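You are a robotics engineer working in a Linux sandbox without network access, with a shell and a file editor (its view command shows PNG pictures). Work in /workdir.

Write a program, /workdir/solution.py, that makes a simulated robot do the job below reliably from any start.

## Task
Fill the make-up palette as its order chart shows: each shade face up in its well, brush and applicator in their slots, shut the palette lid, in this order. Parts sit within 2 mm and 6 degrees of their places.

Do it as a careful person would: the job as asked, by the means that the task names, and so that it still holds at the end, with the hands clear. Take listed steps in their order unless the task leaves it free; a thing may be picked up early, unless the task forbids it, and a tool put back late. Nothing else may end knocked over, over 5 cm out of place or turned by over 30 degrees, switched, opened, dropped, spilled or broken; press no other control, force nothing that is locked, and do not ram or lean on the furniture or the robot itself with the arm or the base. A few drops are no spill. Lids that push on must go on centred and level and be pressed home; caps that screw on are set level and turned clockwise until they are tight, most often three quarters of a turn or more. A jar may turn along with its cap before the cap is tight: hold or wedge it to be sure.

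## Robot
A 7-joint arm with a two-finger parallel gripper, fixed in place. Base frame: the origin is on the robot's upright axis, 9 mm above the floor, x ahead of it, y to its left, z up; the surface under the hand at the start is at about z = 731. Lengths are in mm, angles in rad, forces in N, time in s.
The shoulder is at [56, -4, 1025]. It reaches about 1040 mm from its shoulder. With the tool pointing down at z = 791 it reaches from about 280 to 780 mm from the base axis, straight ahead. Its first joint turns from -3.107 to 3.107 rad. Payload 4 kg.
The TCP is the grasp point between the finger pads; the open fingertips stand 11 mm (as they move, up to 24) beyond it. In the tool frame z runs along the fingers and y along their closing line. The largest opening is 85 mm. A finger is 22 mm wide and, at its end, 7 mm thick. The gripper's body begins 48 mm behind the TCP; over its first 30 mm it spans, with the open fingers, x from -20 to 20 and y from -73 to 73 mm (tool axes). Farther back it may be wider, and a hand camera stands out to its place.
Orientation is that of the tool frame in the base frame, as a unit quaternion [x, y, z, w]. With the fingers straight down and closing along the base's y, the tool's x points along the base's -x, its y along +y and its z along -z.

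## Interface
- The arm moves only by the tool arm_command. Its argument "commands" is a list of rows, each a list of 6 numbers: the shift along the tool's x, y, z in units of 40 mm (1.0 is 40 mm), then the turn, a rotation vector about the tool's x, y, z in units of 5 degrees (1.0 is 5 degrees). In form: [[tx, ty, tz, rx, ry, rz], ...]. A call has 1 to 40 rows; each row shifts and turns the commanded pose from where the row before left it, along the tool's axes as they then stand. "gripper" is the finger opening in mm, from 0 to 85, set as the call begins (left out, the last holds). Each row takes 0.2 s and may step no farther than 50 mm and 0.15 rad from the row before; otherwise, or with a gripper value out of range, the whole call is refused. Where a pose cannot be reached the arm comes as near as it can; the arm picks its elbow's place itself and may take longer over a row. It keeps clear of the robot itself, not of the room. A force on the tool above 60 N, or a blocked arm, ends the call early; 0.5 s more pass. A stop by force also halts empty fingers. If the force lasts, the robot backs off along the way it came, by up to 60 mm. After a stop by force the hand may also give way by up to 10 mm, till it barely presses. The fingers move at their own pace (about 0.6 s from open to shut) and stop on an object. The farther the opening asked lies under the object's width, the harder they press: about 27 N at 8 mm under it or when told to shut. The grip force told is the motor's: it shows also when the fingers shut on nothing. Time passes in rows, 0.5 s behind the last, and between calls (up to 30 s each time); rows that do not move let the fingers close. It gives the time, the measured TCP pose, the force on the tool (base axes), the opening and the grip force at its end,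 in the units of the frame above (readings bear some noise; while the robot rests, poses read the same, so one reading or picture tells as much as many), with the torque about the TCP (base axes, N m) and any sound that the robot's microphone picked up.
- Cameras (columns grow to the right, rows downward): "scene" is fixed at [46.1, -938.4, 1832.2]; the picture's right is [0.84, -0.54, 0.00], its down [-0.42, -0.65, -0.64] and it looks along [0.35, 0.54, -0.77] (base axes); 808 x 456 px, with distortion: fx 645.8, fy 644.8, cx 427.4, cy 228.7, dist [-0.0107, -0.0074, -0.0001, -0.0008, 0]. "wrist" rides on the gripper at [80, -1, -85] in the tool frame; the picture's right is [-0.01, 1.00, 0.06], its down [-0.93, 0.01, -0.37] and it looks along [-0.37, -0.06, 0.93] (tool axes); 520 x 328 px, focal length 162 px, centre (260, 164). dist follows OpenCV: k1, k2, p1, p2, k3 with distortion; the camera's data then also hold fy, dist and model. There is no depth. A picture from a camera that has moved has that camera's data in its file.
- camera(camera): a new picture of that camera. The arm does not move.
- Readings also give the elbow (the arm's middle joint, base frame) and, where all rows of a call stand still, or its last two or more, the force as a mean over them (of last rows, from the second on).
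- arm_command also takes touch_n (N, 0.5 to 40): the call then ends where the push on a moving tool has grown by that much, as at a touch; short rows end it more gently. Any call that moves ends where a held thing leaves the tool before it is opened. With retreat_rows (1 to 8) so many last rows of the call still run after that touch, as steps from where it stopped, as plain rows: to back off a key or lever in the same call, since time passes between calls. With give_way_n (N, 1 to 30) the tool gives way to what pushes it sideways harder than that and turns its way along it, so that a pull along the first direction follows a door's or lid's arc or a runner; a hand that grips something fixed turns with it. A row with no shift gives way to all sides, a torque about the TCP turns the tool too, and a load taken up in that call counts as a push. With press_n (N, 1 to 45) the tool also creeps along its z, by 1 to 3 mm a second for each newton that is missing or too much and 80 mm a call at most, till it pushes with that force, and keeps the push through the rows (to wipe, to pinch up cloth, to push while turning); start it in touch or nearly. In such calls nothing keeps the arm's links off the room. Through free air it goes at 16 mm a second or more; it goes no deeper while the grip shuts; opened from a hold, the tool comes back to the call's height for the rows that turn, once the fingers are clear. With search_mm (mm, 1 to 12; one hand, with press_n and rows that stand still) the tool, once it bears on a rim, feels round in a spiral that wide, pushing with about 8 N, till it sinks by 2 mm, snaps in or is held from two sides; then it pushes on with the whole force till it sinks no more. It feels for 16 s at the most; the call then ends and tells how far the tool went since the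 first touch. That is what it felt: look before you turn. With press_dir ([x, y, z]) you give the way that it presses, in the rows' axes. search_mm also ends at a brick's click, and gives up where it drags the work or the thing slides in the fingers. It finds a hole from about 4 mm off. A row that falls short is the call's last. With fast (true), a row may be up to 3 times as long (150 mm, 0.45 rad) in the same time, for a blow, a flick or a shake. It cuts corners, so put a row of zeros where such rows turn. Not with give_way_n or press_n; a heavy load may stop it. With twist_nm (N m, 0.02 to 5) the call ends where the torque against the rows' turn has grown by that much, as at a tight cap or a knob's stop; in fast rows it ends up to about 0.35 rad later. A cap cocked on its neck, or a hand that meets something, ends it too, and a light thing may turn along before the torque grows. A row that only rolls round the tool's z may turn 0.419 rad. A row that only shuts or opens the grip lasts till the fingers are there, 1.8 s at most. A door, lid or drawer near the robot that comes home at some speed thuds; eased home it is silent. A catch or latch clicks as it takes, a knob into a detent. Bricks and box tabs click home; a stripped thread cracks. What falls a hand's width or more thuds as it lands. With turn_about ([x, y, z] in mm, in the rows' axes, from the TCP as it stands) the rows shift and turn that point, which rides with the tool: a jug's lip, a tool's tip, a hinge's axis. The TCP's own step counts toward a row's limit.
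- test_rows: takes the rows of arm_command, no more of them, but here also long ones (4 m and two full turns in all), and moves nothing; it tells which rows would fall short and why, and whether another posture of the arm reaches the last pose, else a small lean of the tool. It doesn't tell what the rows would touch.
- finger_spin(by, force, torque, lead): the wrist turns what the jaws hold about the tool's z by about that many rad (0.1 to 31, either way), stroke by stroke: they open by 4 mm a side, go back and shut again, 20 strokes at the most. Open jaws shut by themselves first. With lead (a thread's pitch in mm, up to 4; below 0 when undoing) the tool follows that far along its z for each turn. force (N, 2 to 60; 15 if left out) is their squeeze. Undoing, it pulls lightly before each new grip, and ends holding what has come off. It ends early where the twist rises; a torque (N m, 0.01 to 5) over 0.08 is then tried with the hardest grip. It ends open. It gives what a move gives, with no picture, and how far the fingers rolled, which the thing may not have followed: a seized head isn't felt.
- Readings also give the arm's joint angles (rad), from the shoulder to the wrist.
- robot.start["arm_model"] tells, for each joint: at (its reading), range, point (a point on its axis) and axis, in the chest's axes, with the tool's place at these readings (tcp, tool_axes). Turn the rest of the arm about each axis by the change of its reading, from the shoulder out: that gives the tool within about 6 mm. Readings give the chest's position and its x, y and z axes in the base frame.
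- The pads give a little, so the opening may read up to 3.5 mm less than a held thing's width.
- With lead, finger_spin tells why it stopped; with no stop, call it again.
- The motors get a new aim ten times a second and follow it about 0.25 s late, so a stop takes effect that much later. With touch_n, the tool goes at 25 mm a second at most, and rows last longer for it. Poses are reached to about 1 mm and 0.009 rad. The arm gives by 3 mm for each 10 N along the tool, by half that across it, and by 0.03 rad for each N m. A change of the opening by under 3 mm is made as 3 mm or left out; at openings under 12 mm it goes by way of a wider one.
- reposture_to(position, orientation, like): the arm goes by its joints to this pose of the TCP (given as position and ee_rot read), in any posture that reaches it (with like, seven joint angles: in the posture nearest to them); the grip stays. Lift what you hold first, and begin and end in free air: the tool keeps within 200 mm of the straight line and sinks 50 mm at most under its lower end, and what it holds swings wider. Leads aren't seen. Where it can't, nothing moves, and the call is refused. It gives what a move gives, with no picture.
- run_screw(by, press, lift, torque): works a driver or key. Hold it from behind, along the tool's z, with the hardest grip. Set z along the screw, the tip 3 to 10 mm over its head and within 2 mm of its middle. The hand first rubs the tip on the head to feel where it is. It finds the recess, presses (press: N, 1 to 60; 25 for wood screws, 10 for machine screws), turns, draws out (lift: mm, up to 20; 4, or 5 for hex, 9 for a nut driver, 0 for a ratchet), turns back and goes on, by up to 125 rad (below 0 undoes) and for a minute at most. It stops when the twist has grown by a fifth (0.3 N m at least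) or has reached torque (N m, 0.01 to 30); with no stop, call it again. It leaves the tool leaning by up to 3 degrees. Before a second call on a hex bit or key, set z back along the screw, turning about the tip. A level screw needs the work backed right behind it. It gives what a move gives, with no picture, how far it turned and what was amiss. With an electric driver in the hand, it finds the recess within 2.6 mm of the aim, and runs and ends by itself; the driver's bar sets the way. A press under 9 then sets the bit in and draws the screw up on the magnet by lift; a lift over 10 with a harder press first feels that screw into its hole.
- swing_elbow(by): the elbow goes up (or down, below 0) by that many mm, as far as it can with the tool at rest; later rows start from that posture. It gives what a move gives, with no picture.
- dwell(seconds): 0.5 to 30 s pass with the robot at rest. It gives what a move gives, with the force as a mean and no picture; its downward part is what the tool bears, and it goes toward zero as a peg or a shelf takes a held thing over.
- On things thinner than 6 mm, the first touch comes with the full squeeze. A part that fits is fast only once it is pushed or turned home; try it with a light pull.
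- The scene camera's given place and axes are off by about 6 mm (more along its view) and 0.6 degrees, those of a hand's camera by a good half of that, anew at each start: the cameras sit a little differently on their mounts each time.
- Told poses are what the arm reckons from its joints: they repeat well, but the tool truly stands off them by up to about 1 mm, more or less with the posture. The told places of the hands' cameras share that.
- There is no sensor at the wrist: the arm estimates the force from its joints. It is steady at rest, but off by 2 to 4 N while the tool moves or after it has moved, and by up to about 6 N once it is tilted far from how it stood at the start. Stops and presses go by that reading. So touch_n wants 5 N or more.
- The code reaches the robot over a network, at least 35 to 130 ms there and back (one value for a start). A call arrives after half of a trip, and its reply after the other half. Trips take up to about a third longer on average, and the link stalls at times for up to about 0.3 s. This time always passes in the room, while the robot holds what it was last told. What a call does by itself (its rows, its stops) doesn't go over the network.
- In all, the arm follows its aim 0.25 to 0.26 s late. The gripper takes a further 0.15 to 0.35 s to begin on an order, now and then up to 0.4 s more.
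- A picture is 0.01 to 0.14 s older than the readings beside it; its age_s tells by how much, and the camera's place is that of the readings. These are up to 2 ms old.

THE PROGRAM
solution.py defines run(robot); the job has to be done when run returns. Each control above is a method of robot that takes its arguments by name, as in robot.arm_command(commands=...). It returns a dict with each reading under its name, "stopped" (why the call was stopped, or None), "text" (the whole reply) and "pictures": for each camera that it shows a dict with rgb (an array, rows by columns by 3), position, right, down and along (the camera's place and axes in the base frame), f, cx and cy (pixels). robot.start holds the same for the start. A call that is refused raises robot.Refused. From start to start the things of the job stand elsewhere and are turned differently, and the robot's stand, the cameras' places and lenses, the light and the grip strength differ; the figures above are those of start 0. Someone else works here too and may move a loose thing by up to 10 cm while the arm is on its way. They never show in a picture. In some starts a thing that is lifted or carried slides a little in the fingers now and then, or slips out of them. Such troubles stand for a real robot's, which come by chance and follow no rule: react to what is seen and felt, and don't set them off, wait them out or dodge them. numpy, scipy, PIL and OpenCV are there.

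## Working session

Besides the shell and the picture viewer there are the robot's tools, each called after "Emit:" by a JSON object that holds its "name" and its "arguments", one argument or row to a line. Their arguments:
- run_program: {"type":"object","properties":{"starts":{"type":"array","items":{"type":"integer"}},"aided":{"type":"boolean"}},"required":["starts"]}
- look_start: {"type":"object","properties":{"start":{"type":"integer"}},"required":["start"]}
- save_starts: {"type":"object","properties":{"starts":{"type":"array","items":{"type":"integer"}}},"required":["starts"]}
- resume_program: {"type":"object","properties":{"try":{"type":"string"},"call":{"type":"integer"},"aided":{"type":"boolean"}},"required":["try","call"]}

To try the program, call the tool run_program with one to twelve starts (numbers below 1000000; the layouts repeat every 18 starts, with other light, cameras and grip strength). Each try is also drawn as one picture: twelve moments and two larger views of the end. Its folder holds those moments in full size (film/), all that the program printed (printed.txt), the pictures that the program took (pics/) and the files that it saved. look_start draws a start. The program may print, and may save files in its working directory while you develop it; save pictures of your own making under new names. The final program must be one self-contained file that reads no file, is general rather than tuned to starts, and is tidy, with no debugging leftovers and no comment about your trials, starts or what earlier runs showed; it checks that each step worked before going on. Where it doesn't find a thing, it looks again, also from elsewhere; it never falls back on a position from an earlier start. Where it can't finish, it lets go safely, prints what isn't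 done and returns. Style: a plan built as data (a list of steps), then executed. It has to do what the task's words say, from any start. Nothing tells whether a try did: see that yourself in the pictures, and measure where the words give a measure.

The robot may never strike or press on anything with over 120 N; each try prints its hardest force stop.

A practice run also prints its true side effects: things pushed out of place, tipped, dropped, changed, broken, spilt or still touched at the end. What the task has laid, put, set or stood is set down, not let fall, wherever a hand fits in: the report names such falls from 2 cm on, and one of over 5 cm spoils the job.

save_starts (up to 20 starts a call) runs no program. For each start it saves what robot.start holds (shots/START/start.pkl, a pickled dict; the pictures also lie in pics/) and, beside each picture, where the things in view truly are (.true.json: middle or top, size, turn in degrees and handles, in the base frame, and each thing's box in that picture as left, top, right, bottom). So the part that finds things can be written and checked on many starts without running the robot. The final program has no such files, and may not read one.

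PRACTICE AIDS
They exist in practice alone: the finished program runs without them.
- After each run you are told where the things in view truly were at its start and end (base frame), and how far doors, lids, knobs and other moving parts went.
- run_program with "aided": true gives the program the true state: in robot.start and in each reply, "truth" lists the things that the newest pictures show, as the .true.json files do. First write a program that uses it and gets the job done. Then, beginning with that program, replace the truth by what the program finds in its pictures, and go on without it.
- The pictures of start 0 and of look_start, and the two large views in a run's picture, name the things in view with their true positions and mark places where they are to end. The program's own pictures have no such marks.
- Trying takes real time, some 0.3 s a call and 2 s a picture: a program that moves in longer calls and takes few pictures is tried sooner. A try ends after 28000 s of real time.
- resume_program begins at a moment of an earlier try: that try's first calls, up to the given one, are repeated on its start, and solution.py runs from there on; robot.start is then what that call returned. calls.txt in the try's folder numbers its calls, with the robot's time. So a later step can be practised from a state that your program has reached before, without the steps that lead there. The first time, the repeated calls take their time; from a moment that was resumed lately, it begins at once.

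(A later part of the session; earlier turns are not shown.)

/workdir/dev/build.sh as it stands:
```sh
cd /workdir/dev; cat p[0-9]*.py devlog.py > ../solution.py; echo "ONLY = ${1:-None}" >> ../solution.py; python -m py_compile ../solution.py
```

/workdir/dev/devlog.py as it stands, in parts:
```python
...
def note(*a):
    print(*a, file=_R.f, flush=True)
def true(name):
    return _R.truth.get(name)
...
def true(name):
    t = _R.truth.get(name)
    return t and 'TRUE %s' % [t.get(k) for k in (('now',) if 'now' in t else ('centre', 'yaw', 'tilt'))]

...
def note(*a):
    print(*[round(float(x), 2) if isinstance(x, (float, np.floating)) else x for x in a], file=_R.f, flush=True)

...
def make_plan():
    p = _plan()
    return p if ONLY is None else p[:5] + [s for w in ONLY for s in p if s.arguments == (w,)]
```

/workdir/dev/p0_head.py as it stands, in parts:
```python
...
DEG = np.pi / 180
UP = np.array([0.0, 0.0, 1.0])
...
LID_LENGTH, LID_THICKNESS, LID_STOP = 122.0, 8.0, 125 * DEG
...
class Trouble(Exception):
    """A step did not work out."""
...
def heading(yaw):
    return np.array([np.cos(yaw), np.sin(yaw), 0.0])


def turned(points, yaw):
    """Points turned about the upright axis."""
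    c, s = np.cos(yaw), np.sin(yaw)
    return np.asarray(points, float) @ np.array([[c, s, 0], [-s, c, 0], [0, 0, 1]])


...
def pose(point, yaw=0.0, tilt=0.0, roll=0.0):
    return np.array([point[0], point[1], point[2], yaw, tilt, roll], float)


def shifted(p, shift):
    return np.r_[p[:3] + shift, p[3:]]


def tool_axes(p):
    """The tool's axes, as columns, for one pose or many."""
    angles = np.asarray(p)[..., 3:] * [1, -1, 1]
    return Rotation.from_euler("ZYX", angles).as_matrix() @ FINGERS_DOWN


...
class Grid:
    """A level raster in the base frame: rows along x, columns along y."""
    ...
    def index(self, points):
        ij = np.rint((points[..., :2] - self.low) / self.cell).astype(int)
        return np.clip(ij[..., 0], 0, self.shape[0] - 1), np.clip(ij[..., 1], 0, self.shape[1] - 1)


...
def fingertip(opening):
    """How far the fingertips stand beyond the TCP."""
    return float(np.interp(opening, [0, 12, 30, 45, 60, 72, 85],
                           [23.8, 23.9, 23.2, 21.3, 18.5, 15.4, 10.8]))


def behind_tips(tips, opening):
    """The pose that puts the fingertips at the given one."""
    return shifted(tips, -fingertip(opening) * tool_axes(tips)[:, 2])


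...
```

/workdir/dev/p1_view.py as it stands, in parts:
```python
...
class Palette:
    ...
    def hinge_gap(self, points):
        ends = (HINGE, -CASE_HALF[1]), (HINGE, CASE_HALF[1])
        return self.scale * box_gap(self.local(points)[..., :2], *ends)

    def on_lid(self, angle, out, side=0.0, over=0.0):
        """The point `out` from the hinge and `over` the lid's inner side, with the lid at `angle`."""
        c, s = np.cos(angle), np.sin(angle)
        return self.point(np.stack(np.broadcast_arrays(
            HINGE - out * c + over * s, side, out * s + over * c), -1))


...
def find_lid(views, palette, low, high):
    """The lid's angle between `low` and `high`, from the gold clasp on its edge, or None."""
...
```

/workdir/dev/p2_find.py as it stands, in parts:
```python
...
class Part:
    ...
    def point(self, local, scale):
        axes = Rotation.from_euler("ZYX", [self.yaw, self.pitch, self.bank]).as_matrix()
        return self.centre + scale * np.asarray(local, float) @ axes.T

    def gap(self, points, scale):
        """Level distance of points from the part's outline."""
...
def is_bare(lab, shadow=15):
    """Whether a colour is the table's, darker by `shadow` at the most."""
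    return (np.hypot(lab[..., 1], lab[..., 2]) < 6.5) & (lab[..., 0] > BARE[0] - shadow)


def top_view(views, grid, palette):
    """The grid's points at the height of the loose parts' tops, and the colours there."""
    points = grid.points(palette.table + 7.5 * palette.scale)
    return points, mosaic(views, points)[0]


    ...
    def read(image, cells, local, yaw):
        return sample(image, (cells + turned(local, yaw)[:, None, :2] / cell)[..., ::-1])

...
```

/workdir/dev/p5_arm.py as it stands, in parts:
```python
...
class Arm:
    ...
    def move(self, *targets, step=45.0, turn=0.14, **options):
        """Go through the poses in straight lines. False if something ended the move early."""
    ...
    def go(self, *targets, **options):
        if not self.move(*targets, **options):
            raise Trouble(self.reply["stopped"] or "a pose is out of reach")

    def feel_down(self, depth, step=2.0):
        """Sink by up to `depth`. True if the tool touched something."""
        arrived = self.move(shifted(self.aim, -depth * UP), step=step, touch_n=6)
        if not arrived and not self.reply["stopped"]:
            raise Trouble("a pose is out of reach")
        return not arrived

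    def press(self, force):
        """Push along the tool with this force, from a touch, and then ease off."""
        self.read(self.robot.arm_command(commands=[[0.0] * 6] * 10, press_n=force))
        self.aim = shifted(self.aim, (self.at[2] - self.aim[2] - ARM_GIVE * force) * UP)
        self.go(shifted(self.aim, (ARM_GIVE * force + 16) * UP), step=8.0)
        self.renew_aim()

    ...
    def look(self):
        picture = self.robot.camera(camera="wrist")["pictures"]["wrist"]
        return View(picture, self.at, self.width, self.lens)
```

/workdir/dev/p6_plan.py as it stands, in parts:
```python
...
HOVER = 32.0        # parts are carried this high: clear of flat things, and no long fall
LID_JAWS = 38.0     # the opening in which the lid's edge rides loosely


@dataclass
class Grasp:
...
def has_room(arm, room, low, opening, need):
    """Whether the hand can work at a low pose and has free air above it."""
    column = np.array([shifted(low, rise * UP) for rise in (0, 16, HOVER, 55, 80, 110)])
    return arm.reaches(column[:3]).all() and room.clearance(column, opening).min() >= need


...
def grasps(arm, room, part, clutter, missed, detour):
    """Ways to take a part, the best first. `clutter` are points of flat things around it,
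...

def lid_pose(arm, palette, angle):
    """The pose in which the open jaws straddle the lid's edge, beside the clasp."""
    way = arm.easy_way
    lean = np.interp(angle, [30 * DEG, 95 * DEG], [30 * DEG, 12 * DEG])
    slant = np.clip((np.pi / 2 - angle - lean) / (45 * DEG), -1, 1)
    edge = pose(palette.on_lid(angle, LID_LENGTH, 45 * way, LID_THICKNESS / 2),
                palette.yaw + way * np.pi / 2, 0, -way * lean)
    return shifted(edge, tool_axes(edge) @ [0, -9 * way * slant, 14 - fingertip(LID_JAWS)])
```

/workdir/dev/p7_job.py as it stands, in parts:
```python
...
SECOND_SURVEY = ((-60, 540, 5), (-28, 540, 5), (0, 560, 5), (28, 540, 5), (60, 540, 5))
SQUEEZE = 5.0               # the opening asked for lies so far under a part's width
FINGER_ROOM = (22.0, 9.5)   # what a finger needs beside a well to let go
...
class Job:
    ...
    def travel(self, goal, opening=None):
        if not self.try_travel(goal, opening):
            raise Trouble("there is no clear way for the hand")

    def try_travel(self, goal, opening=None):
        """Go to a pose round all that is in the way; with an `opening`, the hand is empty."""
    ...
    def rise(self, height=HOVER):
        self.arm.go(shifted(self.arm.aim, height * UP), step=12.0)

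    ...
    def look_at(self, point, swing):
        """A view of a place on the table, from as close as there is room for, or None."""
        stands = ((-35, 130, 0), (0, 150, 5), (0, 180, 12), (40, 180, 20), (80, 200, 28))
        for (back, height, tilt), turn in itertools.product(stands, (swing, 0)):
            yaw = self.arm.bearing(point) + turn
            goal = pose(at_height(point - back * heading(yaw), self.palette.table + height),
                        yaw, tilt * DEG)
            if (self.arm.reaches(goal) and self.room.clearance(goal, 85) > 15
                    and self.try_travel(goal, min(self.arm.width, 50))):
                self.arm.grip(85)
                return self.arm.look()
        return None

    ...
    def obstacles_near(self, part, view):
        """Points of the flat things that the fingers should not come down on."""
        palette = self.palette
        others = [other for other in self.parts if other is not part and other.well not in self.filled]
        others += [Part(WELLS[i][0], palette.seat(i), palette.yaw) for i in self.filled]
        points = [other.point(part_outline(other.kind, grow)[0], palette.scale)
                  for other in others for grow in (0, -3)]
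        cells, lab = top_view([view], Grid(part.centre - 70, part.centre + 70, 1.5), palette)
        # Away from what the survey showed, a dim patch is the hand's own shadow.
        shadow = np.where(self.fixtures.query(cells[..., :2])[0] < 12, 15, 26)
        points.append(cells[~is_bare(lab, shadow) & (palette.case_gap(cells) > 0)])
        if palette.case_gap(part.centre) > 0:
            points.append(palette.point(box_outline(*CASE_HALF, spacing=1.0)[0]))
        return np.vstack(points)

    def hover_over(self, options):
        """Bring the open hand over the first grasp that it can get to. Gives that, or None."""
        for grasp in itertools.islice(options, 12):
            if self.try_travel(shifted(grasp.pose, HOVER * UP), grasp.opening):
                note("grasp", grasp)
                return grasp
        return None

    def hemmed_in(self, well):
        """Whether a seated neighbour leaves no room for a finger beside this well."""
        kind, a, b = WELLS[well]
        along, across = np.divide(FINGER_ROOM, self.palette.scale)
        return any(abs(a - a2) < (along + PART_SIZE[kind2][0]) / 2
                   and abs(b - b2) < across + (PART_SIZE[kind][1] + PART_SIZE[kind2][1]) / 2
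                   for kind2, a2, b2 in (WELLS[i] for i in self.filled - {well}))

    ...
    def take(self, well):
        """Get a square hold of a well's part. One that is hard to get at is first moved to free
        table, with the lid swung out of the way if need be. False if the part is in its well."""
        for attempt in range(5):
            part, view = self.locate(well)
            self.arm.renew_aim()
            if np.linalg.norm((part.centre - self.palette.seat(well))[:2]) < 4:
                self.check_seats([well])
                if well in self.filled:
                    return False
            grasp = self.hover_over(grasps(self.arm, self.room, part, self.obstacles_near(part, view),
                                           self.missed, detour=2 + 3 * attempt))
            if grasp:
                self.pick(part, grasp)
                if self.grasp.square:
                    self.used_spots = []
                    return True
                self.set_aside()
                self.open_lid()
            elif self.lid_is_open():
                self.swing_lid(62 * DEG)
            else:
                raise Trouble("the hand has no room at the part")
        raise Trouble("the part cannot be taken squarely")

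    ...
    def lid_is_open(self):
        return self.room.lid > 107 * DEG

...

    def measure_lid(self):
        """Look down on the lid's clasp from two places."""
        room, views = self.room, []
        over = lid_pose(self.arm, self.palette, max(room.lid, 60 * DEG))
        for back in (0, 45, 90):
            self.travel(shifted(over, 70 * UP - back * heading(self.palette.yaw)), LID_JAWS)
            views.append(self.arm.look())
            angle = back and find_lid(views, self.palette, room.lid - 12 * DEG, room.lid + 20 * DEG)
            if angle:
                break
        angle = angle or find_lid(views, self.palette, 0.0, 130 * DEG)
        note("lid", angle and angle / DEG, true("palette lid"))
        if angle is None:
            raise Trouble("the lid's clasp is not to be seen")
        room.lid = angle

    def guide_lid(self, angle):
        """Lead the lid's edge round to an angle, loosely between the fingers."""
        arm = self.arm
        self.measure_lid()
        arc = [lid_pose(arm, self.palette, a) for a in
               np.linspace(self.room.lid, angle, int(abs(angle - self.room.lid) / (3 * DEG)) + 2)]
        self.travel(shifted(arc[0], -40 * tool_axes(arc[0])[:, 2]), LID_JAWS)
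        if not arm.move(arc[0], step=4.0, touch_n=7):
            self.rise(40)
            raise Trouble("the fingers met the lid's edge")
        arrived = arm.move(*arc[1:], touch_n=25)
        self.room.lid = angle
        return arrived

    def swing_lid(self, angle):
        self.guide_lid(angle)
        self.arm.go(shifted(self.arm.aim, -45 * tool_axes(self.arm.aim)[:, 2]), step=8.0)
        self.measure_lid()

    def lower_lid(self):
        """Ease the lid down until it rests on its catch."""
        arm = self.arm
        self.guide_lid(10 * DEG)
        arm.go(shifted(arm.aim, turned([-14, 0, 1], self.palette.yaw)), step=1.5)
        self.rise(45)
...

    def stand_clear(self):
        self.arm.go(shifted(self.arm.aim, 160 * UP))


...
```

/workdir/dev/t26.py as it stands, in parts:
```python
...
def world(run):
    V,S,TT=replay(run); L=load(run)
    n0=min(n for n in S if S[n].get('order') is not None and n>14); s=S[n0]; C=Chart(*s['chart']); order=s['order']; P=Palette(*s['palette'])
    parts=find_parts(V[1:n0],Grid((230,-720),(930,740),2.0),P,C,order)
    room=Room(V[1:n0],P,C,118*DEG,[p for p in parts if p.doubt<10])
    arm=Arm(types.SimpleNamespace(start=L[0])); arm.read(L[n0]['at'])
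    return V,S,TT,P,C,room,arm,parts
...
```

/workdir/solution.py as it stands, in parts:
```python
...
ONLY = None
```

View /workdir/runs/021_start39/film.png

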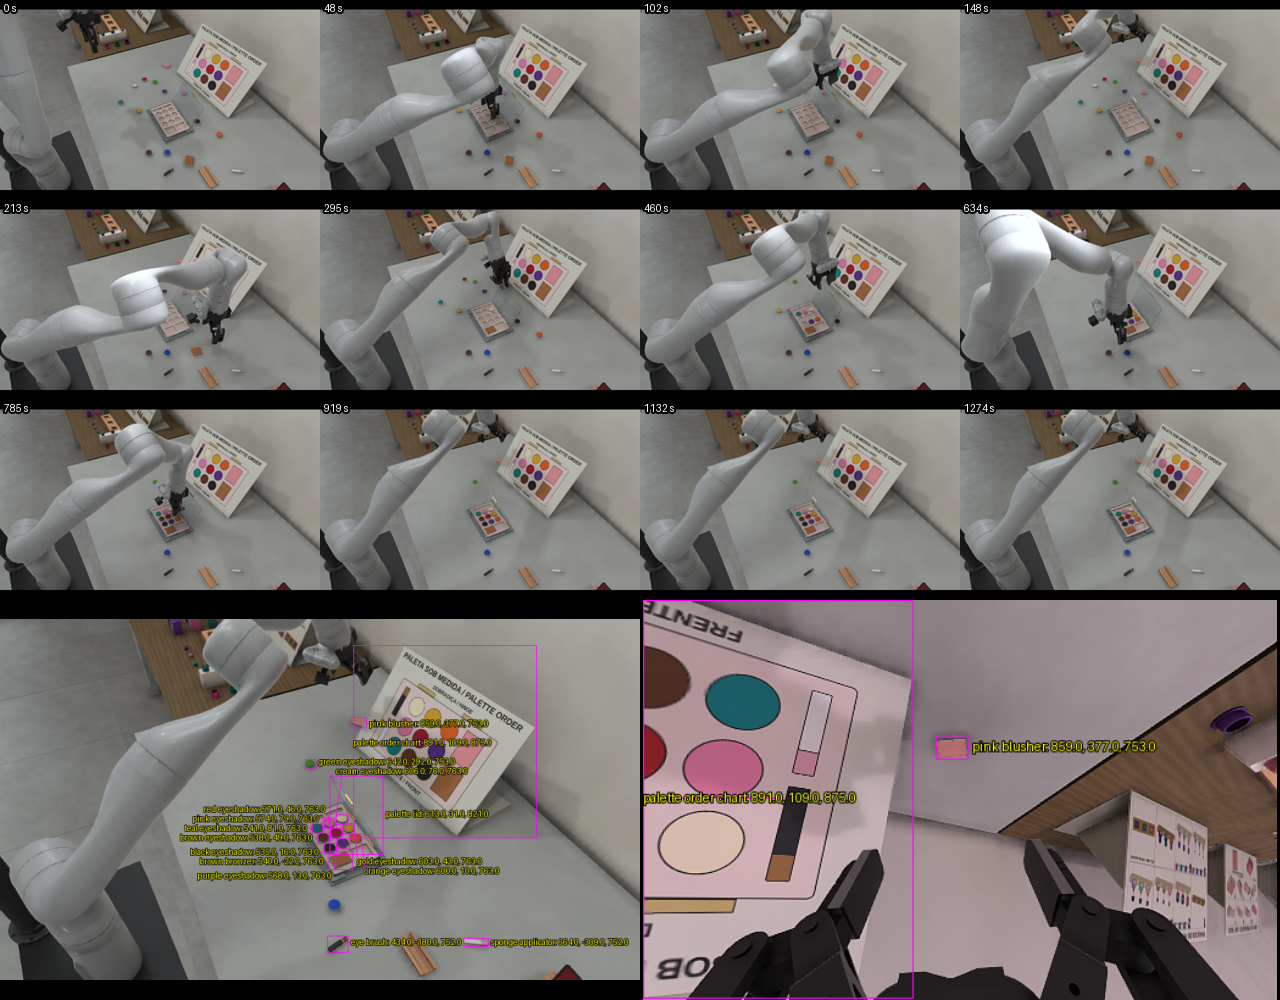

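```bash
cd /workdir/dev && python - <<'E'
def sub(f,a,b,n=1):
    s=open(f).read(); assert s.count(a)==n,(f,a,s.count(a)); open(f,'w').write(s.replace(a,b))
f='p6_plan.py'
s=open(f).read(); s=s[:s.index('def lid_pose')]+'''def drags(arm, room, part, clutter):
    """Ways to slide a part under a fingertip: the pose on its top, and the pull."""
    scale, bearing = room.palette.scale, arm.bearing(part.centre)
    clutter = clutter[part.gap(clutter, scale) > 5]
    spot = part.centre - (0 if part.kind == "tool" else 6) * heading(bearing)
    leans = sorted(itertools.product((0, 30, -30, 75, -75), (0, 18, 28, 36), (0, 20, -20)),
                   key=lambda lean: np.abs(lean) @ (0.3, 1, 1))
    for swerve in np.array([0, 30, -30, 60, -60, 90, -90, 135, -135, 180]) * DEG:
        pulls = np.outer(np.linspace(0, -70, 5), heading(bearing + swerve))
        if np.all(part.gap(clutter - pulls[:, None], scale) > 2):
            for yaw, tilt, roll in np.array(leans) * DEG:
                tips = spot + 11 * (tilt > 0) * turned([np.cos(tilt), 0, np.sin(tilt)], bearing + yaw)
                start = behind_tips(pose(tips, bearing + yaw, tilt, roll), 0)
                if all(has_room(arm, room, shifted(start, pull), 0, 6) for pull in pulls):
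                    yield start, pulls[-1]


def lid_pose(arm, palette, angle, hook=0.0):
    """The pose in which the open jaws straddle the lid's edge, beside the clasp.
    Behind a lid that leans back, the far finger reaches deeper by `hook`."""
    way = arm.easy_way
    lean = np.interp(angle, [30 * DEG, 95 * DEG], [30 * DEG, 12 * DEG])
    slant = np.clip((np.pi / 2 - angle - lean) / (45 * DEG), -1, 1)
    out = LID_LENGTH + hook * min(slant, 0)
    edge = pose(palette.on_lid(angle, out, 45 * way, LID_THICKNESS / 2),
                palette.yaw + way * np.pi / 2, 0, -way * lean)
    return shifted(edge, tool_axes(edge) @ [0, -9 * way * slant, 14 - fingertip(LID_JAWS)])
'''
open(f,'w').write(s)
f='p7_job.py'
sub(f,'''        stands = ((-35, 130, 0), (0, 150, 5), (0, 180, 12), (40, 180, 20), (80, 200, 28))
        for (back, height, tilt), turn in itertools.product(stands, (swing, 0)):''','''        for (back, height, tilt), turn in itertools.product(CLOSE_LOOKS, (swing, 0)):''')
sub(f,'SQUEEZE = 5.0 ','''# Distance back, height and tilt (degrees) of the poses from which a part is looked at.
CLOSE_LOOKS = ((-35, 130, 0), (0, 150, 5), (0, 180, 12), (40, 180, 20), (80, 200, 28),
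               (130, 190, 34))
SQUEEZE = 5.0 ''')
sub(f,'Grid(part.centre - 70, part.centre + 70, 1.5)','Grid(part.centre - 99, part.centre + 99, 1.5)')
sub(f,'''    def hemmed_in(self''','''    def drag_out(self, part, clutter):
        """Slide a part that no grasp can get at to a better place, under a light fingertip."""
        arm = self.arm
        for start, pull in itertools.islice(drags(arm, self.room, part, clutter), 12):
            if self.try_travel(shifted(start, HOVER * UP), 0):
                arm.feel_down(HOVER + 6, step=2.5)
                note("drag", start[:3], start[3:] / DEG, arm.at[2] - start[2], pull)
                if arm.at[2] > start[2] - 3:
                    pressed = shifted(arm.aim, -2 * UP)
                    arm.move(pressed, shifted(pressed, pull), step=4.0, touch_n=25)
                    part.centre = part.centre + pull
                self.rise()
                return
        raise Trouble("the hand has no room at the part")

    def hemmed_in(self''')
sub(f,'''            grasp = self.hover_over(grasps(self.arm, self.room, part, self.obstacles_near(part, view),
                                           self.missed, detour=2 + 3 * attempt))
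''','''            clutter = self.obstacles_near(part, view)
            grasp = self.hover_over(grasps(self.arm, self.room, part, clutter, self.missed,
                                           detour=2 + 3 * attempt))
''')
sub(f,'''            elif self.lid_is_open():
                self.swing_lid(62 * DEG)
            else:
                raise Trouble("the hand has no room at the part")
''','''            elif self.lid_is_open() and self.palette.hinge_gap(part.centre) < 250:
                self.swing_lid(LID_AJAR)
            else:
                self.drag_out(part, clutter)
''')
s=open(f).read(); a=s.index('    def measure_lid'); b=s.index('    def stand_clear')
s=s[:a]+'''    def measure_lid(self):
        """Look down on the lid's clasp from two or three places. A lid whose clasp shows
        nowhere in the air is down."""
        room, views = self.room, []
        expected, room.lid = room.lid, max(room.lid, LID_AJAR)
        over = lid_pose(self.arm, self.palette, room.lid)
        for back in (0, 45, 90):
            self.travel(shifted(over, 70 * UP - back * heading(self.palette.yaw)), LID_JAWS)
            views.append(self.arm.look())
            angle = back and find_lid(views, self.palette, expected - 12 * DEG, expected + 20 * DEG)
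            if angle:
                break
        note("lid", angle and angle / DEG, true("palette lid"))
        room.lid = angle or find_lid(views, self.palette, LID_DOWN, 130 * DEG) or 0.0

    def swing_lid(self, angle):
        """Lead the lid's edge round to an angle, loosely between the fingers."""
        arm, room = self.arm, self.room
        self.measure_lid()
        if room.lid < LID_DOWN:
            return
        angles = np.linspace(room.lid, angle, int(abs(angle - room.lid) / (3 * DEG)) + 2)
        arc = np.array([lid_pose(arm, self.palette, a, hook=7) for a in angles])
        astride = lid_pose(arm, self.palette, room.lid)
        self.travel(shifted(astride, -40 * tool_axes(astride)[:, 2]), LID_JAWS)
        if arm.move(astride, step=4.0, touch_n=7):
            arm.move(*arc, touch_n=25)
            room.lid = angles[np.linalg.norm((arc - arm.at)[:, :3], axis=1).argmin()]
        if room.lid < LID_DOWN:
            arm.go(shifted(arm.aim, turned([-14, 0, 1], self.palette.yaw)), step=1.5)
            self.rise(110)
        else:
            arm.go(shifted(arm.aim, -45 * tool_axes(arm.aim)[:, 2]), step=8.0)
        self.measure_lid()

    def lower_lid(self):
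        """Ease the lid down until it rests on its catch."""
        if self.room.lid > LID_DOWN:
            self.swing_lid(10 * DEG)
        if self.room.lid > LID_DOWN:
            raise Trouble("the lid did not come down")

    def latch_lid(self):
        """Press on the lid behind its clasp, harder each time, until a touch finds it down."""
        self.lower_lid()
        arm, palette = self.arm, self.palette
        shut = pose(palette.point([-52, 0, LID_THICKNESS]) + fingertip(0) * UP, palette.yaw)
        self.travel(shifted(shut, 25 * UP), 0)
        arm.feel_down(30, step=1.5)
        if arm.at[2] < shut[2] - 2.5:
            self.room.lid = LID_AJAR
            self.rise()
            raise Trouble("the lid is not felt on the case")
        for force in (14, 26, 36, 45):
            arm.press(force)
            arm.feel_down(arm.aim[2] - shut[2] + 5, step=1.5)
            note("latch", force, arm.at[2] - shut[2], true("palette lid"))
            if arm.at[2] < shut[2] + 1.5:
                return
        raise Trouble("the lid's catch does not take")

'''+s[b:]
open(f,'w').write(s)
sub('p6_plan.py',"LID_JAWS = 38.0     # the opening in which the lid's edge rides loosely\n","""LID_JAWS = 38.0     # the opening in which the lid's edge rides loosely
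LID_AJAR = 62 * DEG     # led to here, the lid stays up and leaves room behind the palette
LID_DOWN = 15 * DEG
""")
E
bash build.sh; grep -n "STEP lower" -B2 ../runs/021_start46/dev.txt ../runs/021_start66/dev.txt | grep "#" | cut -c1-70;  grep -n -m1 "TROUBLE" -A3 ../runs/021_start39/dev.txt | cut -c1-60
```

```text
../runs/021_start46/dev.txt-726-   #399 arm_ 4 {} t 559.6 [534.3, 38.2
../runs/021_start66/dev.txt-826-   #468 arm_ 4 {} t 660.7 [512.7, 280.
93:TROUBLE the fingers did not close on the part
94-   #46 arm_ 5 {} t 83.9 [767.2, 386.7, 812.0] w 58.4 F [-
95-   #47 repo 0 {} t 84.8 [767.2, 386.6, 811.7] w 58.4 F [-
96-   #48 arm_ 1 {'gripper': 50.0} t 85.8 [767.2, 386.6, 811
```

```bash
cd /workdir/dev && python - <<'E'
def sub(f,a,b,n=1):
    s=open(f).read(); assert s.count(a)==n,(f,a,s.count(a)); open(f,'w').write(s.replace(a,b))
sub('devlog.py',"if s.arguments == (w,)]","if s.arguments == (w,)] + (p[-3:] if 'lid' in ONLY else [])")
E
bash build.sh "[0,'lid']"
```

```text
(no output)
```

Emit:
{"name": "run_program", "arguments": {
  "starts": [39,46,66],
  "aided": true
}}

```text
start 39: the program ran to its end; ended at 173 s after 96 calls; force stops 0; side effects: none; picture: runs/022_start39/film.png
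truly, at the start (base frame, mm): cream eyeshadow middle [537.0, 320.0, 753.0], turned -175.0 degrees; gold eyeshadow middle [477.0, 154.0, 753.0], turned 31.0 degrees; orange eyeshadow middle [713.0, -146.0, 753.0], turned -3.0 degrees; pink eyeshadow middle [730.0, 145.0, 753.0], turned -83.0 degrees; red eyeshadow middle [604.0, 339.0, 753.0], turned 172.0 degrees; purple eyeshadow middle [648.0, 203.0, 753.0], turned 149.0 degrees; teal eyeshadow middle [423.0, 248.0, 753.0], turned -170.0 degrees; brown eyeshadow middle [407.0, -70.0, 753.0], turned 162.0 degrees; black eyeshadow middle [674.0, -38.0, 753.0], turned -109.0 degrees; pink blusher middle [771.0, 386.0, 753.0], turned 22.0 degrees; brown bronzer middle [527.0, -182.0, 753.0], turned 134.0 degrees; eye brush middle [434.0, -180.0, 752.0], turned -84.0 degrees; sponge applicator middle [664.0, -309.0, 752.0], turned -126.0 degrees; palette lid middle [661.0, 26.0, 813.0], turned to 117.9 degrees (shut 0.0, open 125.0); green eyeshadow middle [642.0, 292.0, 753.0], turned -49.0 degrees
truly, at the end (base frame, mm): cream eyeshadow middle [537.0, 320.0, 753.0], turned -175.0 degrees; gold eyeshadow middle [477.0, 154.0, 753.0], turned 31.0 degrees; orange eyeshadow middle [713.0, -146.0, 753.0], turned -3.0 degrees; pink eyeshadow middle [730.0, 145.0, 753.0], turned -83.0 degrees; red eyeshadow middle [604.0, 339.0, 753.0], turned 172.0 degrees; purple eyeshadow middle [648.0, 203.0, 753.0], turned 149.0 degrees; teal eyeshadow middle [423.0, 248.0, 753.0], turned -170.0 degrees; brown eyeshadow middle [407.0, -70.0, 753.0], turned 162.0 degrees; black eyeshadow middle [674.0, -38.0, 753.0], turned -109.0 degrees; pink blusher middle [591.0, -27.0, 763.0], turned 86.0 degrees; brown bronzer middle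 [527.0, -182.0, 753.0], turned 134.0 degrees; eye brush middle [434.0, -180.0, 752.0], turned -84.0 degrees; sponge applicator middle [664.0, -309.0, 752.0], turned -126.0 degrees; palette lid middle [570.0, 34.0, 769.0], turned to -0.0 degrees (shut 0.0, open 125.0); palette case middle [571.0, 34.0, 758.0], turned -94.0 degrees; blue eyeshadow middle [471.0, -107.0, 753.0], turned -63.0 degrees
truly, parts that move: palette lid turns from 0 (shut) to 125 (open) degrees: 117.9 at the start, -0 to 118 on the way, -0 at the end
The palette is filled and shut.

start 46: the program ran to its end; ended at 146 s after 82 calls; force stops 0; side effects: none; picture: runs/022_start46/film.png
truly, at the start (base frame, mm): cream eyeshadow middle [617.0, -345.0, 748.0], turned -109.0 degrees; gold eyeshadow middle [700.0, 155.0, 748.0], turned -12.0 degrees; orange eyeshadow middle [627.0, -223.0, 748.0], turned 82.0 degrees; pink eyeshadow middle [595.0, -406.0, 748.0], turned -140.0 degrees; red eyeshadow middle [713.0, 357.0, 748.0], turned 50.0 degrees; purple eyeshadow middle [405.0, 76.0, 748.0], turned -107.0 degrees; teal eyeshadow middle [787.0, 118.0, 748.0], turned 71.0 degrees; brown eyeshadow middle [429.0, -117.0, 748.0], turned -123.0 degrees; black eyeshadow middle [689.0, 238.0, 748.0], turned -79.0 degrees; pink blusher middle [532.0, -278.0, 748.0], turned -114.0 degrees; brown bronzer middle [443.0, 168.0, 748.0], turned -109.0 degrees; eye brush middle [448.0, -201.0, 747.0], turned -88.0 degrees; sponge applicator middle [684.0, -261.0, 747.0], turned -88.0 degrees; palette lid middle [675.0, -43.0, 811.0], turned to 125.0 degrees (shut 0.0, open 125.0); green eyeshadow middle [632.0, 152.0, 748.0], turned -76.0 degrees; palette case middle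 [564.0, -43.0, 754.0], turned -90.0 degrees
truly, at the end (base frame, mm): cream eyeshadow middle [617.0, -345.0, 748.0], turned -109.0 degrees; gold eyeshadow middle [700.0, 155.0, 748.0], turned -12.0 degrees; orange eyeshadow middle [627.0, -223.0, 748.0], turned 82.0 degrees; pink eyeshadow middle [595.0, -406.0, 748.0], turned -140.0 degrees; red eyeshadow middle [713.0, 357.0, 748.0], turned 50.0 degrees; purple eyeshadow middle [405.0, 76.0, 748.0], turned -107.0 degrees; teal eyeshadow middle [787.0, 118.0, 748.0], turned 71.0 degrees; brown eyeshadow middle [429.0, -117.0, 748.0], turned -123.0 degrees; black eyeshadow middle [689.0, 238.0, 748.0], turned -79.0 degrees; pink blusher middle [594.0, -112.0, 759.0], turned -90.0 degrees; brown bronzer middle [443.0, 168.0, 748.0], turned -109.0 degrees; eye brush middle [448.0, -201.0, 747.0], turned -88.0 degrees; sponge applicator middle [684.0, -261.0, 747.0], turned -88.0 degrees; palette lid middle [564.0, -44.0, 766.0], turned to -0.0 degrees (shut 0.0, open 125.0); palette case middle [565.0, -44.0, 754.0], turned -90.0 degrees; blue eyeshadow middle [551.0, -192.0, 748.0], turned -89.0 degrees
truly, parts that move: palette lid turns from 0 (shut) to 125 (open) degrees: 125 at the start, -0 to 125 on the way, -0 at the end
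The palette is filled and shut.

start 66: the program ran to its end; ended at 142 s after 80 calls; force stops 0; side effects: none; picture: runs/022_start66/film.png
truly, at the start (base frame, mm): cream eyeshadow middle [484.0, -52.0, 739.0], turned -40.0 degrees; gold eyeshadow middle [460.0, 381.0, 739.0], turned -96.0 degrees; orange eyeshadow middle [660.0, 394.0, 739.0], turned 79.0 degrees; pink eyeshadow middle [439.0, 318.0, 739.0], turned -121.0 degrees; red eyeshadow middle [405.0, 476.0, 739.0], turned -8.0 degrees; purple eyeshadow middle [386.0, -41.0, 739.0], turned -51.0 degrees; teal eyeshadow middle [549.0, 569.0, 739.0], turned -128.0 degrees; brown eyeshadow middle [335.0, -110.0, 739.0], turned 26.0 degrees; black eyeshadow middle [642.0, 331.0, 739.0], turned -94.0 degrees; pink blusher middle [775.0, 46.0, 739.0], turned -40.0 degrees; brown bronzer middle [695.0, 469.0, 739.0], turned -118.0 degrees; eye brush middle [606.0, 2.0, 738.0], turned -98.0 degrees; sponge applicator middle [574.0, -132.0, 747.0], turned -92.0 degrees; palette lid middle [651.0, 201.0, 800.0], turned to 125.0 degrees (shut 0.0, open 125.0); blue eyeshadow middle [512.0, 11.0, 739.0], turned -80.0 degrees; price ticket middle [628.0, -287.0, 761.0], turned -89.0 degrees
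truly, at the end (base frame, mm): cream eyeshadow middle [484.0, -52.0, 739.0], turned -40.0 degrees; gold eyeshadow middle [460.0, 381.0, 739.0], turned -96.0 degrees; orange eyeshadow middle [660.0, 394.0, 739.0], turned 79.0 degrees; pink eyeshadow middle [439.0, 318.0, 739.0], turned -121.0 degrees; red eyeshadow middle [405.0, 476.0, 739.0], turned -8.0 degrees; purple eyeshadow middle [386.0, -41.0, 739.0], turned -51.0 degrees; teal eyeshadow middle [549.0, 569.0, 739.0], turned -128.0 degrees; brown eyeshadow middle [335.0, -110.0, 739.0], turned 26.0 degrees; black eyeshadow middle [642.0, 331.0, 739.0], turned -94.0 degrees; pink blusher middle [573.0, 133.0, 750.0], turned -89.0 degrees; brown bronzer middle [695.0, 469.0, 739.0], turned -118.0 degrees; eye brush middle [606.0, 2.0, 738.0], turned -98.0 degrees; sponge applicator middle [574.0, -132.0, 747.0], turned -92.0 degrees; palette lid middle [543.0, 199.0, 756.0], turned to -0.0 degrees (shut 0.0, open 125.0); palette case middle [544.0, 199.0, 744.0], turned -89.0 degrees; blue eyeshadow middle [512.0, 11.0, 739.0], turned -80.0 degrees
truly, parts that move: palette lid turns from 0 (shut) to 125 (open) degrees: 125 at the start, -0 to 125 on the way, -0 at the end
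The palette is filled and shut.
```

```bash
cd /workdir; for r in 39 46 66; do echo == $r; grep -E -A2 "^drag" runs/022_start$r/dev.txt | cut -c1-170; grep -E "^lid|touch_n': 25|^latch|^fitted|heard" runs/022_start$r/dev.txt | cut -c1-150; done
```

```text
== 39
lid 116.0 TRUE [117.9] Chart(centre=array([861.33, 112.56, 863.9 ]), yaw=np.float64(0.060425288517153876), slope=np.float64(1.0641438917536417), scale
fitted P(oblong [771.2 387.9 757.3] y112.2 w0 d5.2 p0.1 b0.1) 1.0 TRUE [[771.0, 386.0, 753.0], 22.0, 0]
fitted P(oblong [560.3 215.1 757.3] y170.1 w0 d5.0 p-0.1 b-0.0) 1.0 TRUE [[560.0, 213.0, 753.0], 80.0, 0]
lid 118.5 TRUE [118.0]
   #82 arm_ 39 {'touch_n': 25} t 145.3 [523.6, 80.4, 799.2] w 38.4 F [-0.9, -0.2, -0.5] q7 -0.5   
lid 13.0 TRUE [11.9]
   #92 arm_ 10 {'press_n': 14} t 165.1 [522.0, 38.7, 796.2] w 0.0 F [-3.5, 0.0, 12.3] q7 -0.9   {'heard': 'click'}
latch 14 0.14 TRUE [-0.0]
== 46
lid 125.0 TRUE [125.0] Chart(centre=array([ 821.98, -140.79,  865.2 ]), yaw=np.float64(0.12937446601323377), slope=np.float64(1.0219049925509893), sca
fitted P(oblong [ 532.4 -279.1  752.1] y155.2 w0 d4.2 p-0.1 b-0.0) 1.0 TRUE [[532.0, -278.0, 748.0], -114.0, 0]
lid 125.0 TRUE [125.0]
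   #63 arm_ 40 {'touch_n': 25} t 111.2 [505.6, 4.2, 798.3] w 38.3 F [-1.2, -0.1, 3.9] q7 -0.2   
   #64 arm_ 1 {'touch_n': 25} t 111.9 [505.6, 4.0, 798.4] w 38.3 F [-1.1, 0.2, 4.0] q7 -0.2   
lid -2.0 TRUE [2.6]
latch 14 5.92 TRUE [2.5]
   #78 arm_ 10 {'press_n': 26} t 139.4 [508.0, -44.3, 791.9] w 0.0 F [-5.4, -1.9, 23.7] q7 -0.7   {'heard': 'click'}
latch 26 -0.08 TRUE [-0.0]
== 66
lid 121.0 TRUE [125.0] Chart(centre=array([809.17, 310.42, 848.16]), yaw=np.float64(-0.10369301850160463), slope=np.float64(1.059784162507437), scale=
fitted P(oblong [775.8  45.8 743.1] y50.7 w0 d6.7 p-0.3 b0.6) 1.0 TRUE [[775.0, 46.0, 739.0], -40.0, 0]
lid 125.0 TRUE [125.0]
   #65 arm_ 40 {'touch_n': 25} t 114.2 [487.1, 151.7, 788.0] w 38.4 F [-1.6, 0.1, 1.3] q7 -0.5   
   #66 arm_ 1 {'touch_n': 25} t 114.9 [487.1, 151.2, 787.9] w 38.4 F [-1.3, 0.1, 1.5] q7 -0.5   
lid -2.0 TRUE [2.6]
   #75 arm_ 21 {'touch_n': 6} t 132.5 [488.3, 198.4, 782.4] w 0.0 F [-0.9, -0.3, 2.5] q7 0.5 in row 20: the force on the tool changed b  {'heard': 'cl
latch 14 -0.05 TRUE [-0.0]
```

```bash
cd /workdir/dev && python - <<'E'
def sub(f,a,b,n=1):
    s=open(f).read(); assert s.count(a)==n,(f,a,s.count(a)); open(f,'w').write(s.replace(a,b))
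f='p7_job.py'
sub(f,'''        """Look down on the lid's clasp from two or three places. A lid whose clasp shows
        nowhere in the air is down."""''','''        """Look down on the lid's clasp from two or three places."""''')
sub(f,'''        note("lid", angle and angle / DEG, true("palette lid"))
        room.lid = angle or find_lid(views, self.palette, LID_DOWN, 130 * DEG) or 0.0
''','''        angle = angle or find_lid(views, self.palette, 0.0, 130 * DEG)
        note("lid", angle and angle / DEG, true("palette lid"))
        if angle is None and expected > LID_DOWN:
            raise Trouble("the lid's clasp is not to be seen")
        room.lid = expected if angle is None else max(angle, 0.0)
''')
sub(f,'''        self.travel(shifted(shut, 25 * UP), 0)
        arm.feel_down(30, step=1.5)
''','''        height = 25 + LID_LENGTH * np.tan(self.room.lid)
        self.travel(shifted(shut, height * UP), 0)
        arm.feel_down(height + 5, step=1.5)
''')
sub('p6_plan.py','LID_DOWN = 15 * DEG\n','LID_DOWN = 24 * DEG     # from here on, the lid can be pressed shut from above\n')
open('devlog.py','a').write('''
_hover = Job.hover_over; _dragged = set()
def _jhover(self, options):
    w = len(self.filled)
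    if ONLY and 'drag' in ONLY and w not in _dragged:
        return None
    return _hover(self, options)
_drag = Job.drag_out
def _jdrag(self, part, clutter):
    _dragged.add(len(self.filled)); _drag(self, part, clutter)
Job.hover_over = _jhover; Job.drag_out = _jdrag
''')
E
cat > t27.py <<'E'
from t26 import *
V,S,TT,P,C,room,arm,parts=world('021_start39')
j=Job.__new__(Job); j.palette=P; j.parts=[p for p in parts if p.well!=0 and p.doubt<11]; j.filled=set()
G=Grid((230,-720),(930,740),2.0); pts,lab=top_view(V[1:15],G,P); j.fixtures=cKDTree(G.xy[~is_bare(lab)&(np.linalg.norm(G.xy-[771,386],axis=-1)>40)])
p=Part('oblong',np.array([858.7,378.5,757.3]),117.5*DEG,0)
cl=j.obstacles_near(p,V[17]); t=time.time()
for s,pull in itertools.islice(drags(arm,room,p,cl),3): print(s[:3],s[3:]/DEG,pull,time.time()-t)
E
python t27.py; bash build.sh "[0,5,11,12,'drag']"
```

```text
[845.95 381.47 781.86] [ 25.35  36.   -20.  ] [-63.26 -29.97  -0.  ] 0.019376754760742188
[845.95 381.47 781.86] [ 25.35  36.   -20.  ] [-69.77   5.67  -0.  ] 0.06566214561462402
[845.95 381.47 781.86] [ 25.35  36.   -20.  ] [-57.59  39.8   -0.  ] 0.10969996452331543
```

Emit:
{"name": "run_program", "arguments": {
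  "starts": [45],
  "aided": true
}}

```text
start 45: the program ran to its end; ended at 581 s after 377 calls; force stops 0; side effects: none; picture: runs/023_start45/film.png
truly, at the start (base frame, mm): cream eyeshadow middle [444.0, 313.0, 738.0], turned -168.0 degrees; gold eyeshadow middle [479.0, 389.0, 738.0], turned -93.0 degrees; orange eyeshadow middle [837.0, 288.0, 738.0], turned 5.0 degrees; pink eyeshadow middle [757.0, -34.0, 738.0], turned 110.0 degrees; red eyeshadow middle [409.0, -68.0, 738.0], turned -150.0 degrees; purple eyeshadow middle [466.0, 208.0, 738.0], turned -2.0 degrees; teal eyeshadow middle [452.0, 121.0, 738.0], turned 144.0 degrees; brown eyeshadow middle [727.0, -333.0, 738.0], turned -155.0 degrees; black eyeshadow middle [594.0, -146.0, 738.0], turned 74.0 degrees; pink blusher middle [460.0, -9.0, 738.0], turned 27.0 degrees; brown bronzer middle [575.0, 297.0, 738.0], turned -29.0 degrees; eye brush middle [691.0, -154.0, 736.0], turned -53.0 degrees; sponge applicator middle [540.0, -169.0, 736.0], turned -89.0 degrees; palette lid middle [706.0, 44.0, 803.0], turned to 121.1 degrees (shut 0.0, open 125.0); grey swab cup middle [489.0, -496.0, 756.0], turned -150.0 degrees; blue eyeshadow middle [521.0, -121.0, 738.0], turned -65.0 degrees
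truly, at the end (base frame, mm): cream eyeshadow middle [444.0, 313.0, 738.0], turned -168.0 degrees; gold eyeshadow middle [479.0, 389.0, 738.0], turned -93.0 degrees; orange eyeshadow middle [636.0, 22.0, 749.0], turned -5.0 degrees; pink eyeshadow middle [757.0, -34.0, 738.0], turned 110.0 degrees; red eyeshadow middle [409.0, -68.0, 738.0], turned -150.0 degrees; purple eyeshadow middle [466.0, 208.0, 738.0], turned -2.0 degrees; teal eyeshadow middle [452.0, 121.0, 738.0], turned 144.0 degrees; black eyeshadow middle [594.0, -146.0, 738.0], turned 74.0 degrees; pink blusher middle [626.0, -21.0, 749.0], turned 88.0 degrees; brown bronzer middle [575.0, 297.0, 738.0], turned -29.0 degrees; eye brush middle [632.0, 129.0, 748.0], turned -93.0 degrees; sponge applicator middle [574.0, 131.0, 748.0], turned -93.0 degrees; palette lid middle [697.0, 44.0, 809.0], turned to 112.0 degrees (shut 0.0, open 125.0); palette case middle [600.0, 48.0, 743.0], turned -92.0 degrees; green eyeshadow middle [624.0, 249.0, 738.0], turned -119.0 degrees; blue eyeshadow middle [521.0, -121.0, 738.0], turned -65.0 degrees
truly, parts that move: palette lid turns from 0 (shut) to 125 (open) degrees: 121.1 at the start, 68.6 to 125 on the way, 112 at the end
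trouble (11,) the fingers did not close on the part
The palette is filled and shut.
```

```bash
cd /workdir; grep -E "^drag|^lid|touch_n': 25|^latch|^fitted|heard|TROU" runs/023_start45/dev.txt | cut -c1-150
```

```text
lid 121.0 TRUE [121.1] Chart(centre=array([899.22, -13.46, 864.61]), yaw=np.float64(0.02922623882960013), slope=np.float64(1.0358419623380208), scale=
fitted P(oblong [461.2  -9.2 742. ] y117.3 w0 d5.2 p-0.1 b-0.1) 1.0 TRUE [[460.0, -9.0, 738.0], 27.0, 0]
lid 125.0 TRUE [125.0]
   #47 arm_ 24 {'touch_n': 25} t 78.9 [604.4, -0.5, 873.4] w 38.4 F [2.4, -1.5, -0.8] q7 -0.5   
lid 69.0 TRUE [68.8]
fitted P(oblong [461.   -9.3 742. ] y116.8 w0 d5.8 p-0.3 b-0.2) 1.0 TRUE [[460.0, -9.0, 738.0], 27.0, 0]
drag [454.99  -9.17 765.79] [-1.3  0.   0. ] -0.19 [-69.98   1.59  -0.  ]
   #60 arm_ 20 {'touch_n': 25} t 100.7 [385.7, -7.5, 765.6] w 0.0 F [3.9, 0.1, 3.4] q7 1.3   
fitted P(oblong [391.3  -7.5 742. ] y117.2 w0 d5.2 p-0.2 b-0.3) 1.0 TRUE [[391.0, -7.0, 738.0], 27.0, 0]
lid 69.0 TRUE [68.8]
   #85 arm_ 19 {'touch_n': 25} t 143.4 [719.8, -6.2, 858.3] w 38.0 F [0.1, 0.8, -0.5] q7 -0.9   
lid 114.0 TRUE [113.2]
fitted P(oblong [440.1  19.7 742. ] y2.9 w0 d5.0 p-0.5 b0.1) 1.0 TRUE [[440.0, 20.0, 738.0], 93.0, 0]
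fitted P(round [837.4 287.6 742. ] y-0.0 w5 d2.2 p-0.0 b-0.1) 1.0 TRUE [[837.0, 288.0, 738.0], 5.0, 0]
lid 118.5 TRUE [117.8]
   #126 arm_ 21 {'touch_n': 25} t 201.1 [604.9, -0.8, 873.8] w 37.6 F [3.9, 0.9, -1.8] q7 -0.6   
lid 69.0 TRUE [68.7]
fitted P(round [837.3 287.5 742. ] y0.0 w5 d2.3 p0.0 b-0.1) 1.0 TRUE [[837.0, 288.0, 738.0], 5.0, 0]
drag [830.27 284.93 768.17] [20.31 28.    0.  ] -0.27 [-65.65 -24.29  -0.  ]
   #139 arm_ 20 {'touch_n': 25} t 224.6 [768.2, 261.6, 767.9] w 0.0 F [2.6, 0.2, 1.7] q7 0.8   
fitted P(round [774.4 263.4 742. ] y0.0 w5 d2.1 p0.1 b0.0) 1.0 TRUE [[774.0, 263.0, 738.0], 5.0, 0]
lid 69.0 TRUE [68.7]
   #165 arm_ 19 {'touch_n': 25} t 267.0 [720.0, -6.4, 858.1] w 38.0 F [-0.1, 0.3, -0.2] q7 -1.0   
lid 113.5 TRUE [112.9]
fitted P(round [719.1 259.6 742. ] y-0.0 w5 d2.0 p0.1 b-0.0) 1.0 TRUE [[718.0, 259.0, 738.0], 12.0, 0]
fitted P(tool [ 692.  -154.1  739.9] y36.5 w11 d3.6 p0.1 b-0.3) 1.0 TRUE [[691.0, -154.0, 736.0], -53.0, 0]
lid 113.5 TRUE [113.0]
   #206 arm_ 20 {'touch_n': 25} t 326.8 [604.1, -0.7, 873.6] w 37.6 F [1.1, -0.2, -0.8] q7 -0.7   
lid 69.0 TRUE [68.6]
fitted P(tool [ 691.9 -154.2  739.9] y36.4 w11 d4.2 p0.1 b-0.3) 1.0 TRUE [[691.0, -154.0, 736.0], -53.0, 0]
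drag [ 691.92 -154.17  763.69] [-13.69   0.     0.  ] -0.29 [-67.18 -19.66  -0.  ]
   #219 arm_ 20 {'touch_n': 25} t 348.8 [626.1, -173.6, 763.3] w 0.0 F [2.7, 1.3, -0.4] q7 0.6   
fitted P(tool [ 625.8 -173.7  739.9] y36.5 w11 d4.0 p0.2 b-0.3) 1.0 TRUE [[625.0, -174.0, 736.0], -53.0, 0]
lid 69.0 TRUE [68.6]
   #244 arm_ 19 {'touch_n': 25} t 391.3 [719.7, -5.9, 858.0] w 38.4 F [-0.8, -1.4, 0.6] q7 -1.0   
lid 113.5 TRUE [112.8]
fitted P(tool [ 682.9 -160.5  739.9] y346.2 w11 d4.4 p-0.1 b-0.0) 1.0 TRUE [[682.0, -161.0, 736.0], -104.0, 0]
TROUBLE the fingers did not close on the part
fitted P(tool [ 725.5 -220.2  739.9] y337.4 w11 d4.5 p0.2 b-0.2) 1.0 TRUE [[725.0, -220.0, 736.0], -112.0, 0]
fitted P(tool [ 540.7 -169.6  739.9] y0.1 w12 d5.3 p-0.3 b0.0) 0.98 TRUE [[540.0, -169.0, 736.0], -89.0, 0]
lid 113.5 TRUE [112.9]
   #308 arm_ 20 {'touch_n': 25} t 479.0 [604.2, 0.2, 874.2] w 38.4 F [2.1, 0.8, -0.2] q7 -0.6   
lid 69.5 TRUE [68.7]
fitted P(tool [ 540.7 -169.5  739.9] y0.1 w12 d5.6 p-0.4 b0.1) 0.97 TRUE [[540.0, -169.0, 736.0], -89.0, 0]
drag [ 540.71 -169.46  763.69] [-19.39   0.     0.  ] -0.19 [-66.03  23.24  -0.  ]
   #321 arm_ 20 {'touch_n': 25} t 499.9 [475.6, -146.7, 763.4] w 0.0 F [2.9, -1.9, 3.1] q7 0.8   
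fitted P(tool [ 473.5 -146.8  739.9] y-0.2 w12 d5.1 p-0.3 b0.0) 0.98 TRUE [[473.0, -146.0, 736.0], -89.0, 0]
lid 69.5 TRUE [68.7]
   #346 arm_ 19 {'touch_n': 25} t 540.9 [718.6, -5.8, 858.6] w 38.4 F [-0.8, -0.2, -0.3] q7 -1.0   
lid 113.0 TRUE [111.9]
fitted P(tool [442.9  20.3 739.9] y2.5 w12 d5.0 p-0.3 b-0.0) 0.98 TRUE [[442.0, 20.0, 736.0], -87.0, 0]
```

```bash
cd /workdir/dev && cat > final.sh <<'E'
cd /workdir/dev; cat p[0-9]*.py | grep -v '^ *note(' > ../solution.py; python -m py_compile ../solution.py
E
bash final.sh; wc -l ../solution.py; python -m pyflakes ../solution.py 2>&1 | head; grep -n "true(\|NAMES\|ONLY\|note(" ../solution.py; awk 'length>100 && !/^ *note\(/{print FILENAME": "$0}' p[0-9]*.py | cut -c1-3,7-
```

```text
1696 ../solution.py
python3.13: No module named pyflakes
1241:    def take_note(self, view, centre, reach):
1274:            seen = self.take_note(view, view.on_plane(view.centre, self.palette.centre), 300)
1281:            part = view and self.best(well, self.take_note(view, place, 130))
p1_w.py:         return place + rays * ((point - place) @ normal) / np.minimum(rays @ normal, -1e-3)[..., None]
p1_w.py:         """The point `out` from the hinge and `over` the lid's inner side, with the lid at `angle`."""
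p1_w.py:         edges = [palette_edges(view, palette, empty, span, 1.5 if span < 3 else 5) for view in views]
p2_d.py:                 for i, j, _ in pad + np.rint(turned(points + out * normals, yaw) / cell).astype(int)]
p2_d.py:     points, normals = (values[np.abs(points[:, 0] - HANDLE_END) > 4] for values in (points, normals))
p2_d.py:     pans = [(*pan, kind) for kind in ("round", "oblong") for pan in find_pans(lab, cell, kind, 0.55)]
p2_d.py:                             span, 1.0, 0.7) for view, image, outline in zip(views, images, outlines)]
p2_d.py:     inner, edge, outer = (view.colours(part.point(points + k * normals, scale)) for k in (-0.8, 0, 0.8))
p4_m.py:         high = np.bincount(things[..., int(self.LOW / self.CELL):].ravel(), minlength=things.max() + 1)
p4_m.py:         self.distance = (ndimage.distance_transform_edt((things == 0) | (high[things] < 8)) - 1) * self.CELL
p6_n.py:         tips = pose(floor + (shift + 9 * tilt) * heading(yaw) + 11 * abs(np.sin(tilt)) * UP, yaw, tilt)
p6_n.py:         grasp = Grasp(behind_tips(tips, across + spare), across, across + spare, wrap(twist), square)
p6_n.py:     queue = [(cost + extra, need, grasp) for cost, grasp in options for need, extra in ((12, 0), (5, 4))]
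p6_n.py:                 tips = spot + 11 * (tilt > 0) * turned([np.cos(tilt), 0, np.sin(tilt)], bearing + yaw)
p7_.py:         self.palette, _, _ = fit_palette(self.close_views, felt, range(len(WELLS)), (4, 2.5, 1.5), 10)
p7_.py:         others = [other for other in self.parts if other is not part and other.well not in self.filled]
p7_.py:             caught = close(height, width - 3.5 - WELL_DEPTH * (self.palette.case_gap(part.centre) < 0))
p7_.py:         rim, height, depth = self.palette.centre[2], self.palette.size(part.kind)[2], WELL_DEPTH * scale
p7_.py:             arm.go(pose(at_height(place, high - 7), arm.aim[3] + self.palette.yaw - arm.at[3]), step=4.0)
p7_.py:         """Sink to `low`. Where the part is held up, feel round for the well, and aim better next time."""
p7_.py:                 arm.go(pose(at_height(middle[:3] + nudge, max(low, before - 1.8)), middle[3]), step=0.8)
p7_.py:             doubt = (3, 3, 0.05, 0.1, 0.002, 0.002) if kind == "tool" else (3, 3, 2, 0.1, 0.15, 0.15)
p7_.py:             unlike = np.linalg.norm(self.order[well] - shade(np.median(colours, axis=1)), axis=-1).max()
p7_.py:             there = agree > 0.3 and unlike < 12 and np.linalg.norm((seen.centre - seat.centre)[:2]) < 4
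p7_.py:                     arm.move(shifted(arm.aim, (self.palette.table - arm.aim[2]) * UP), step=4.0, touch_n=6)
```

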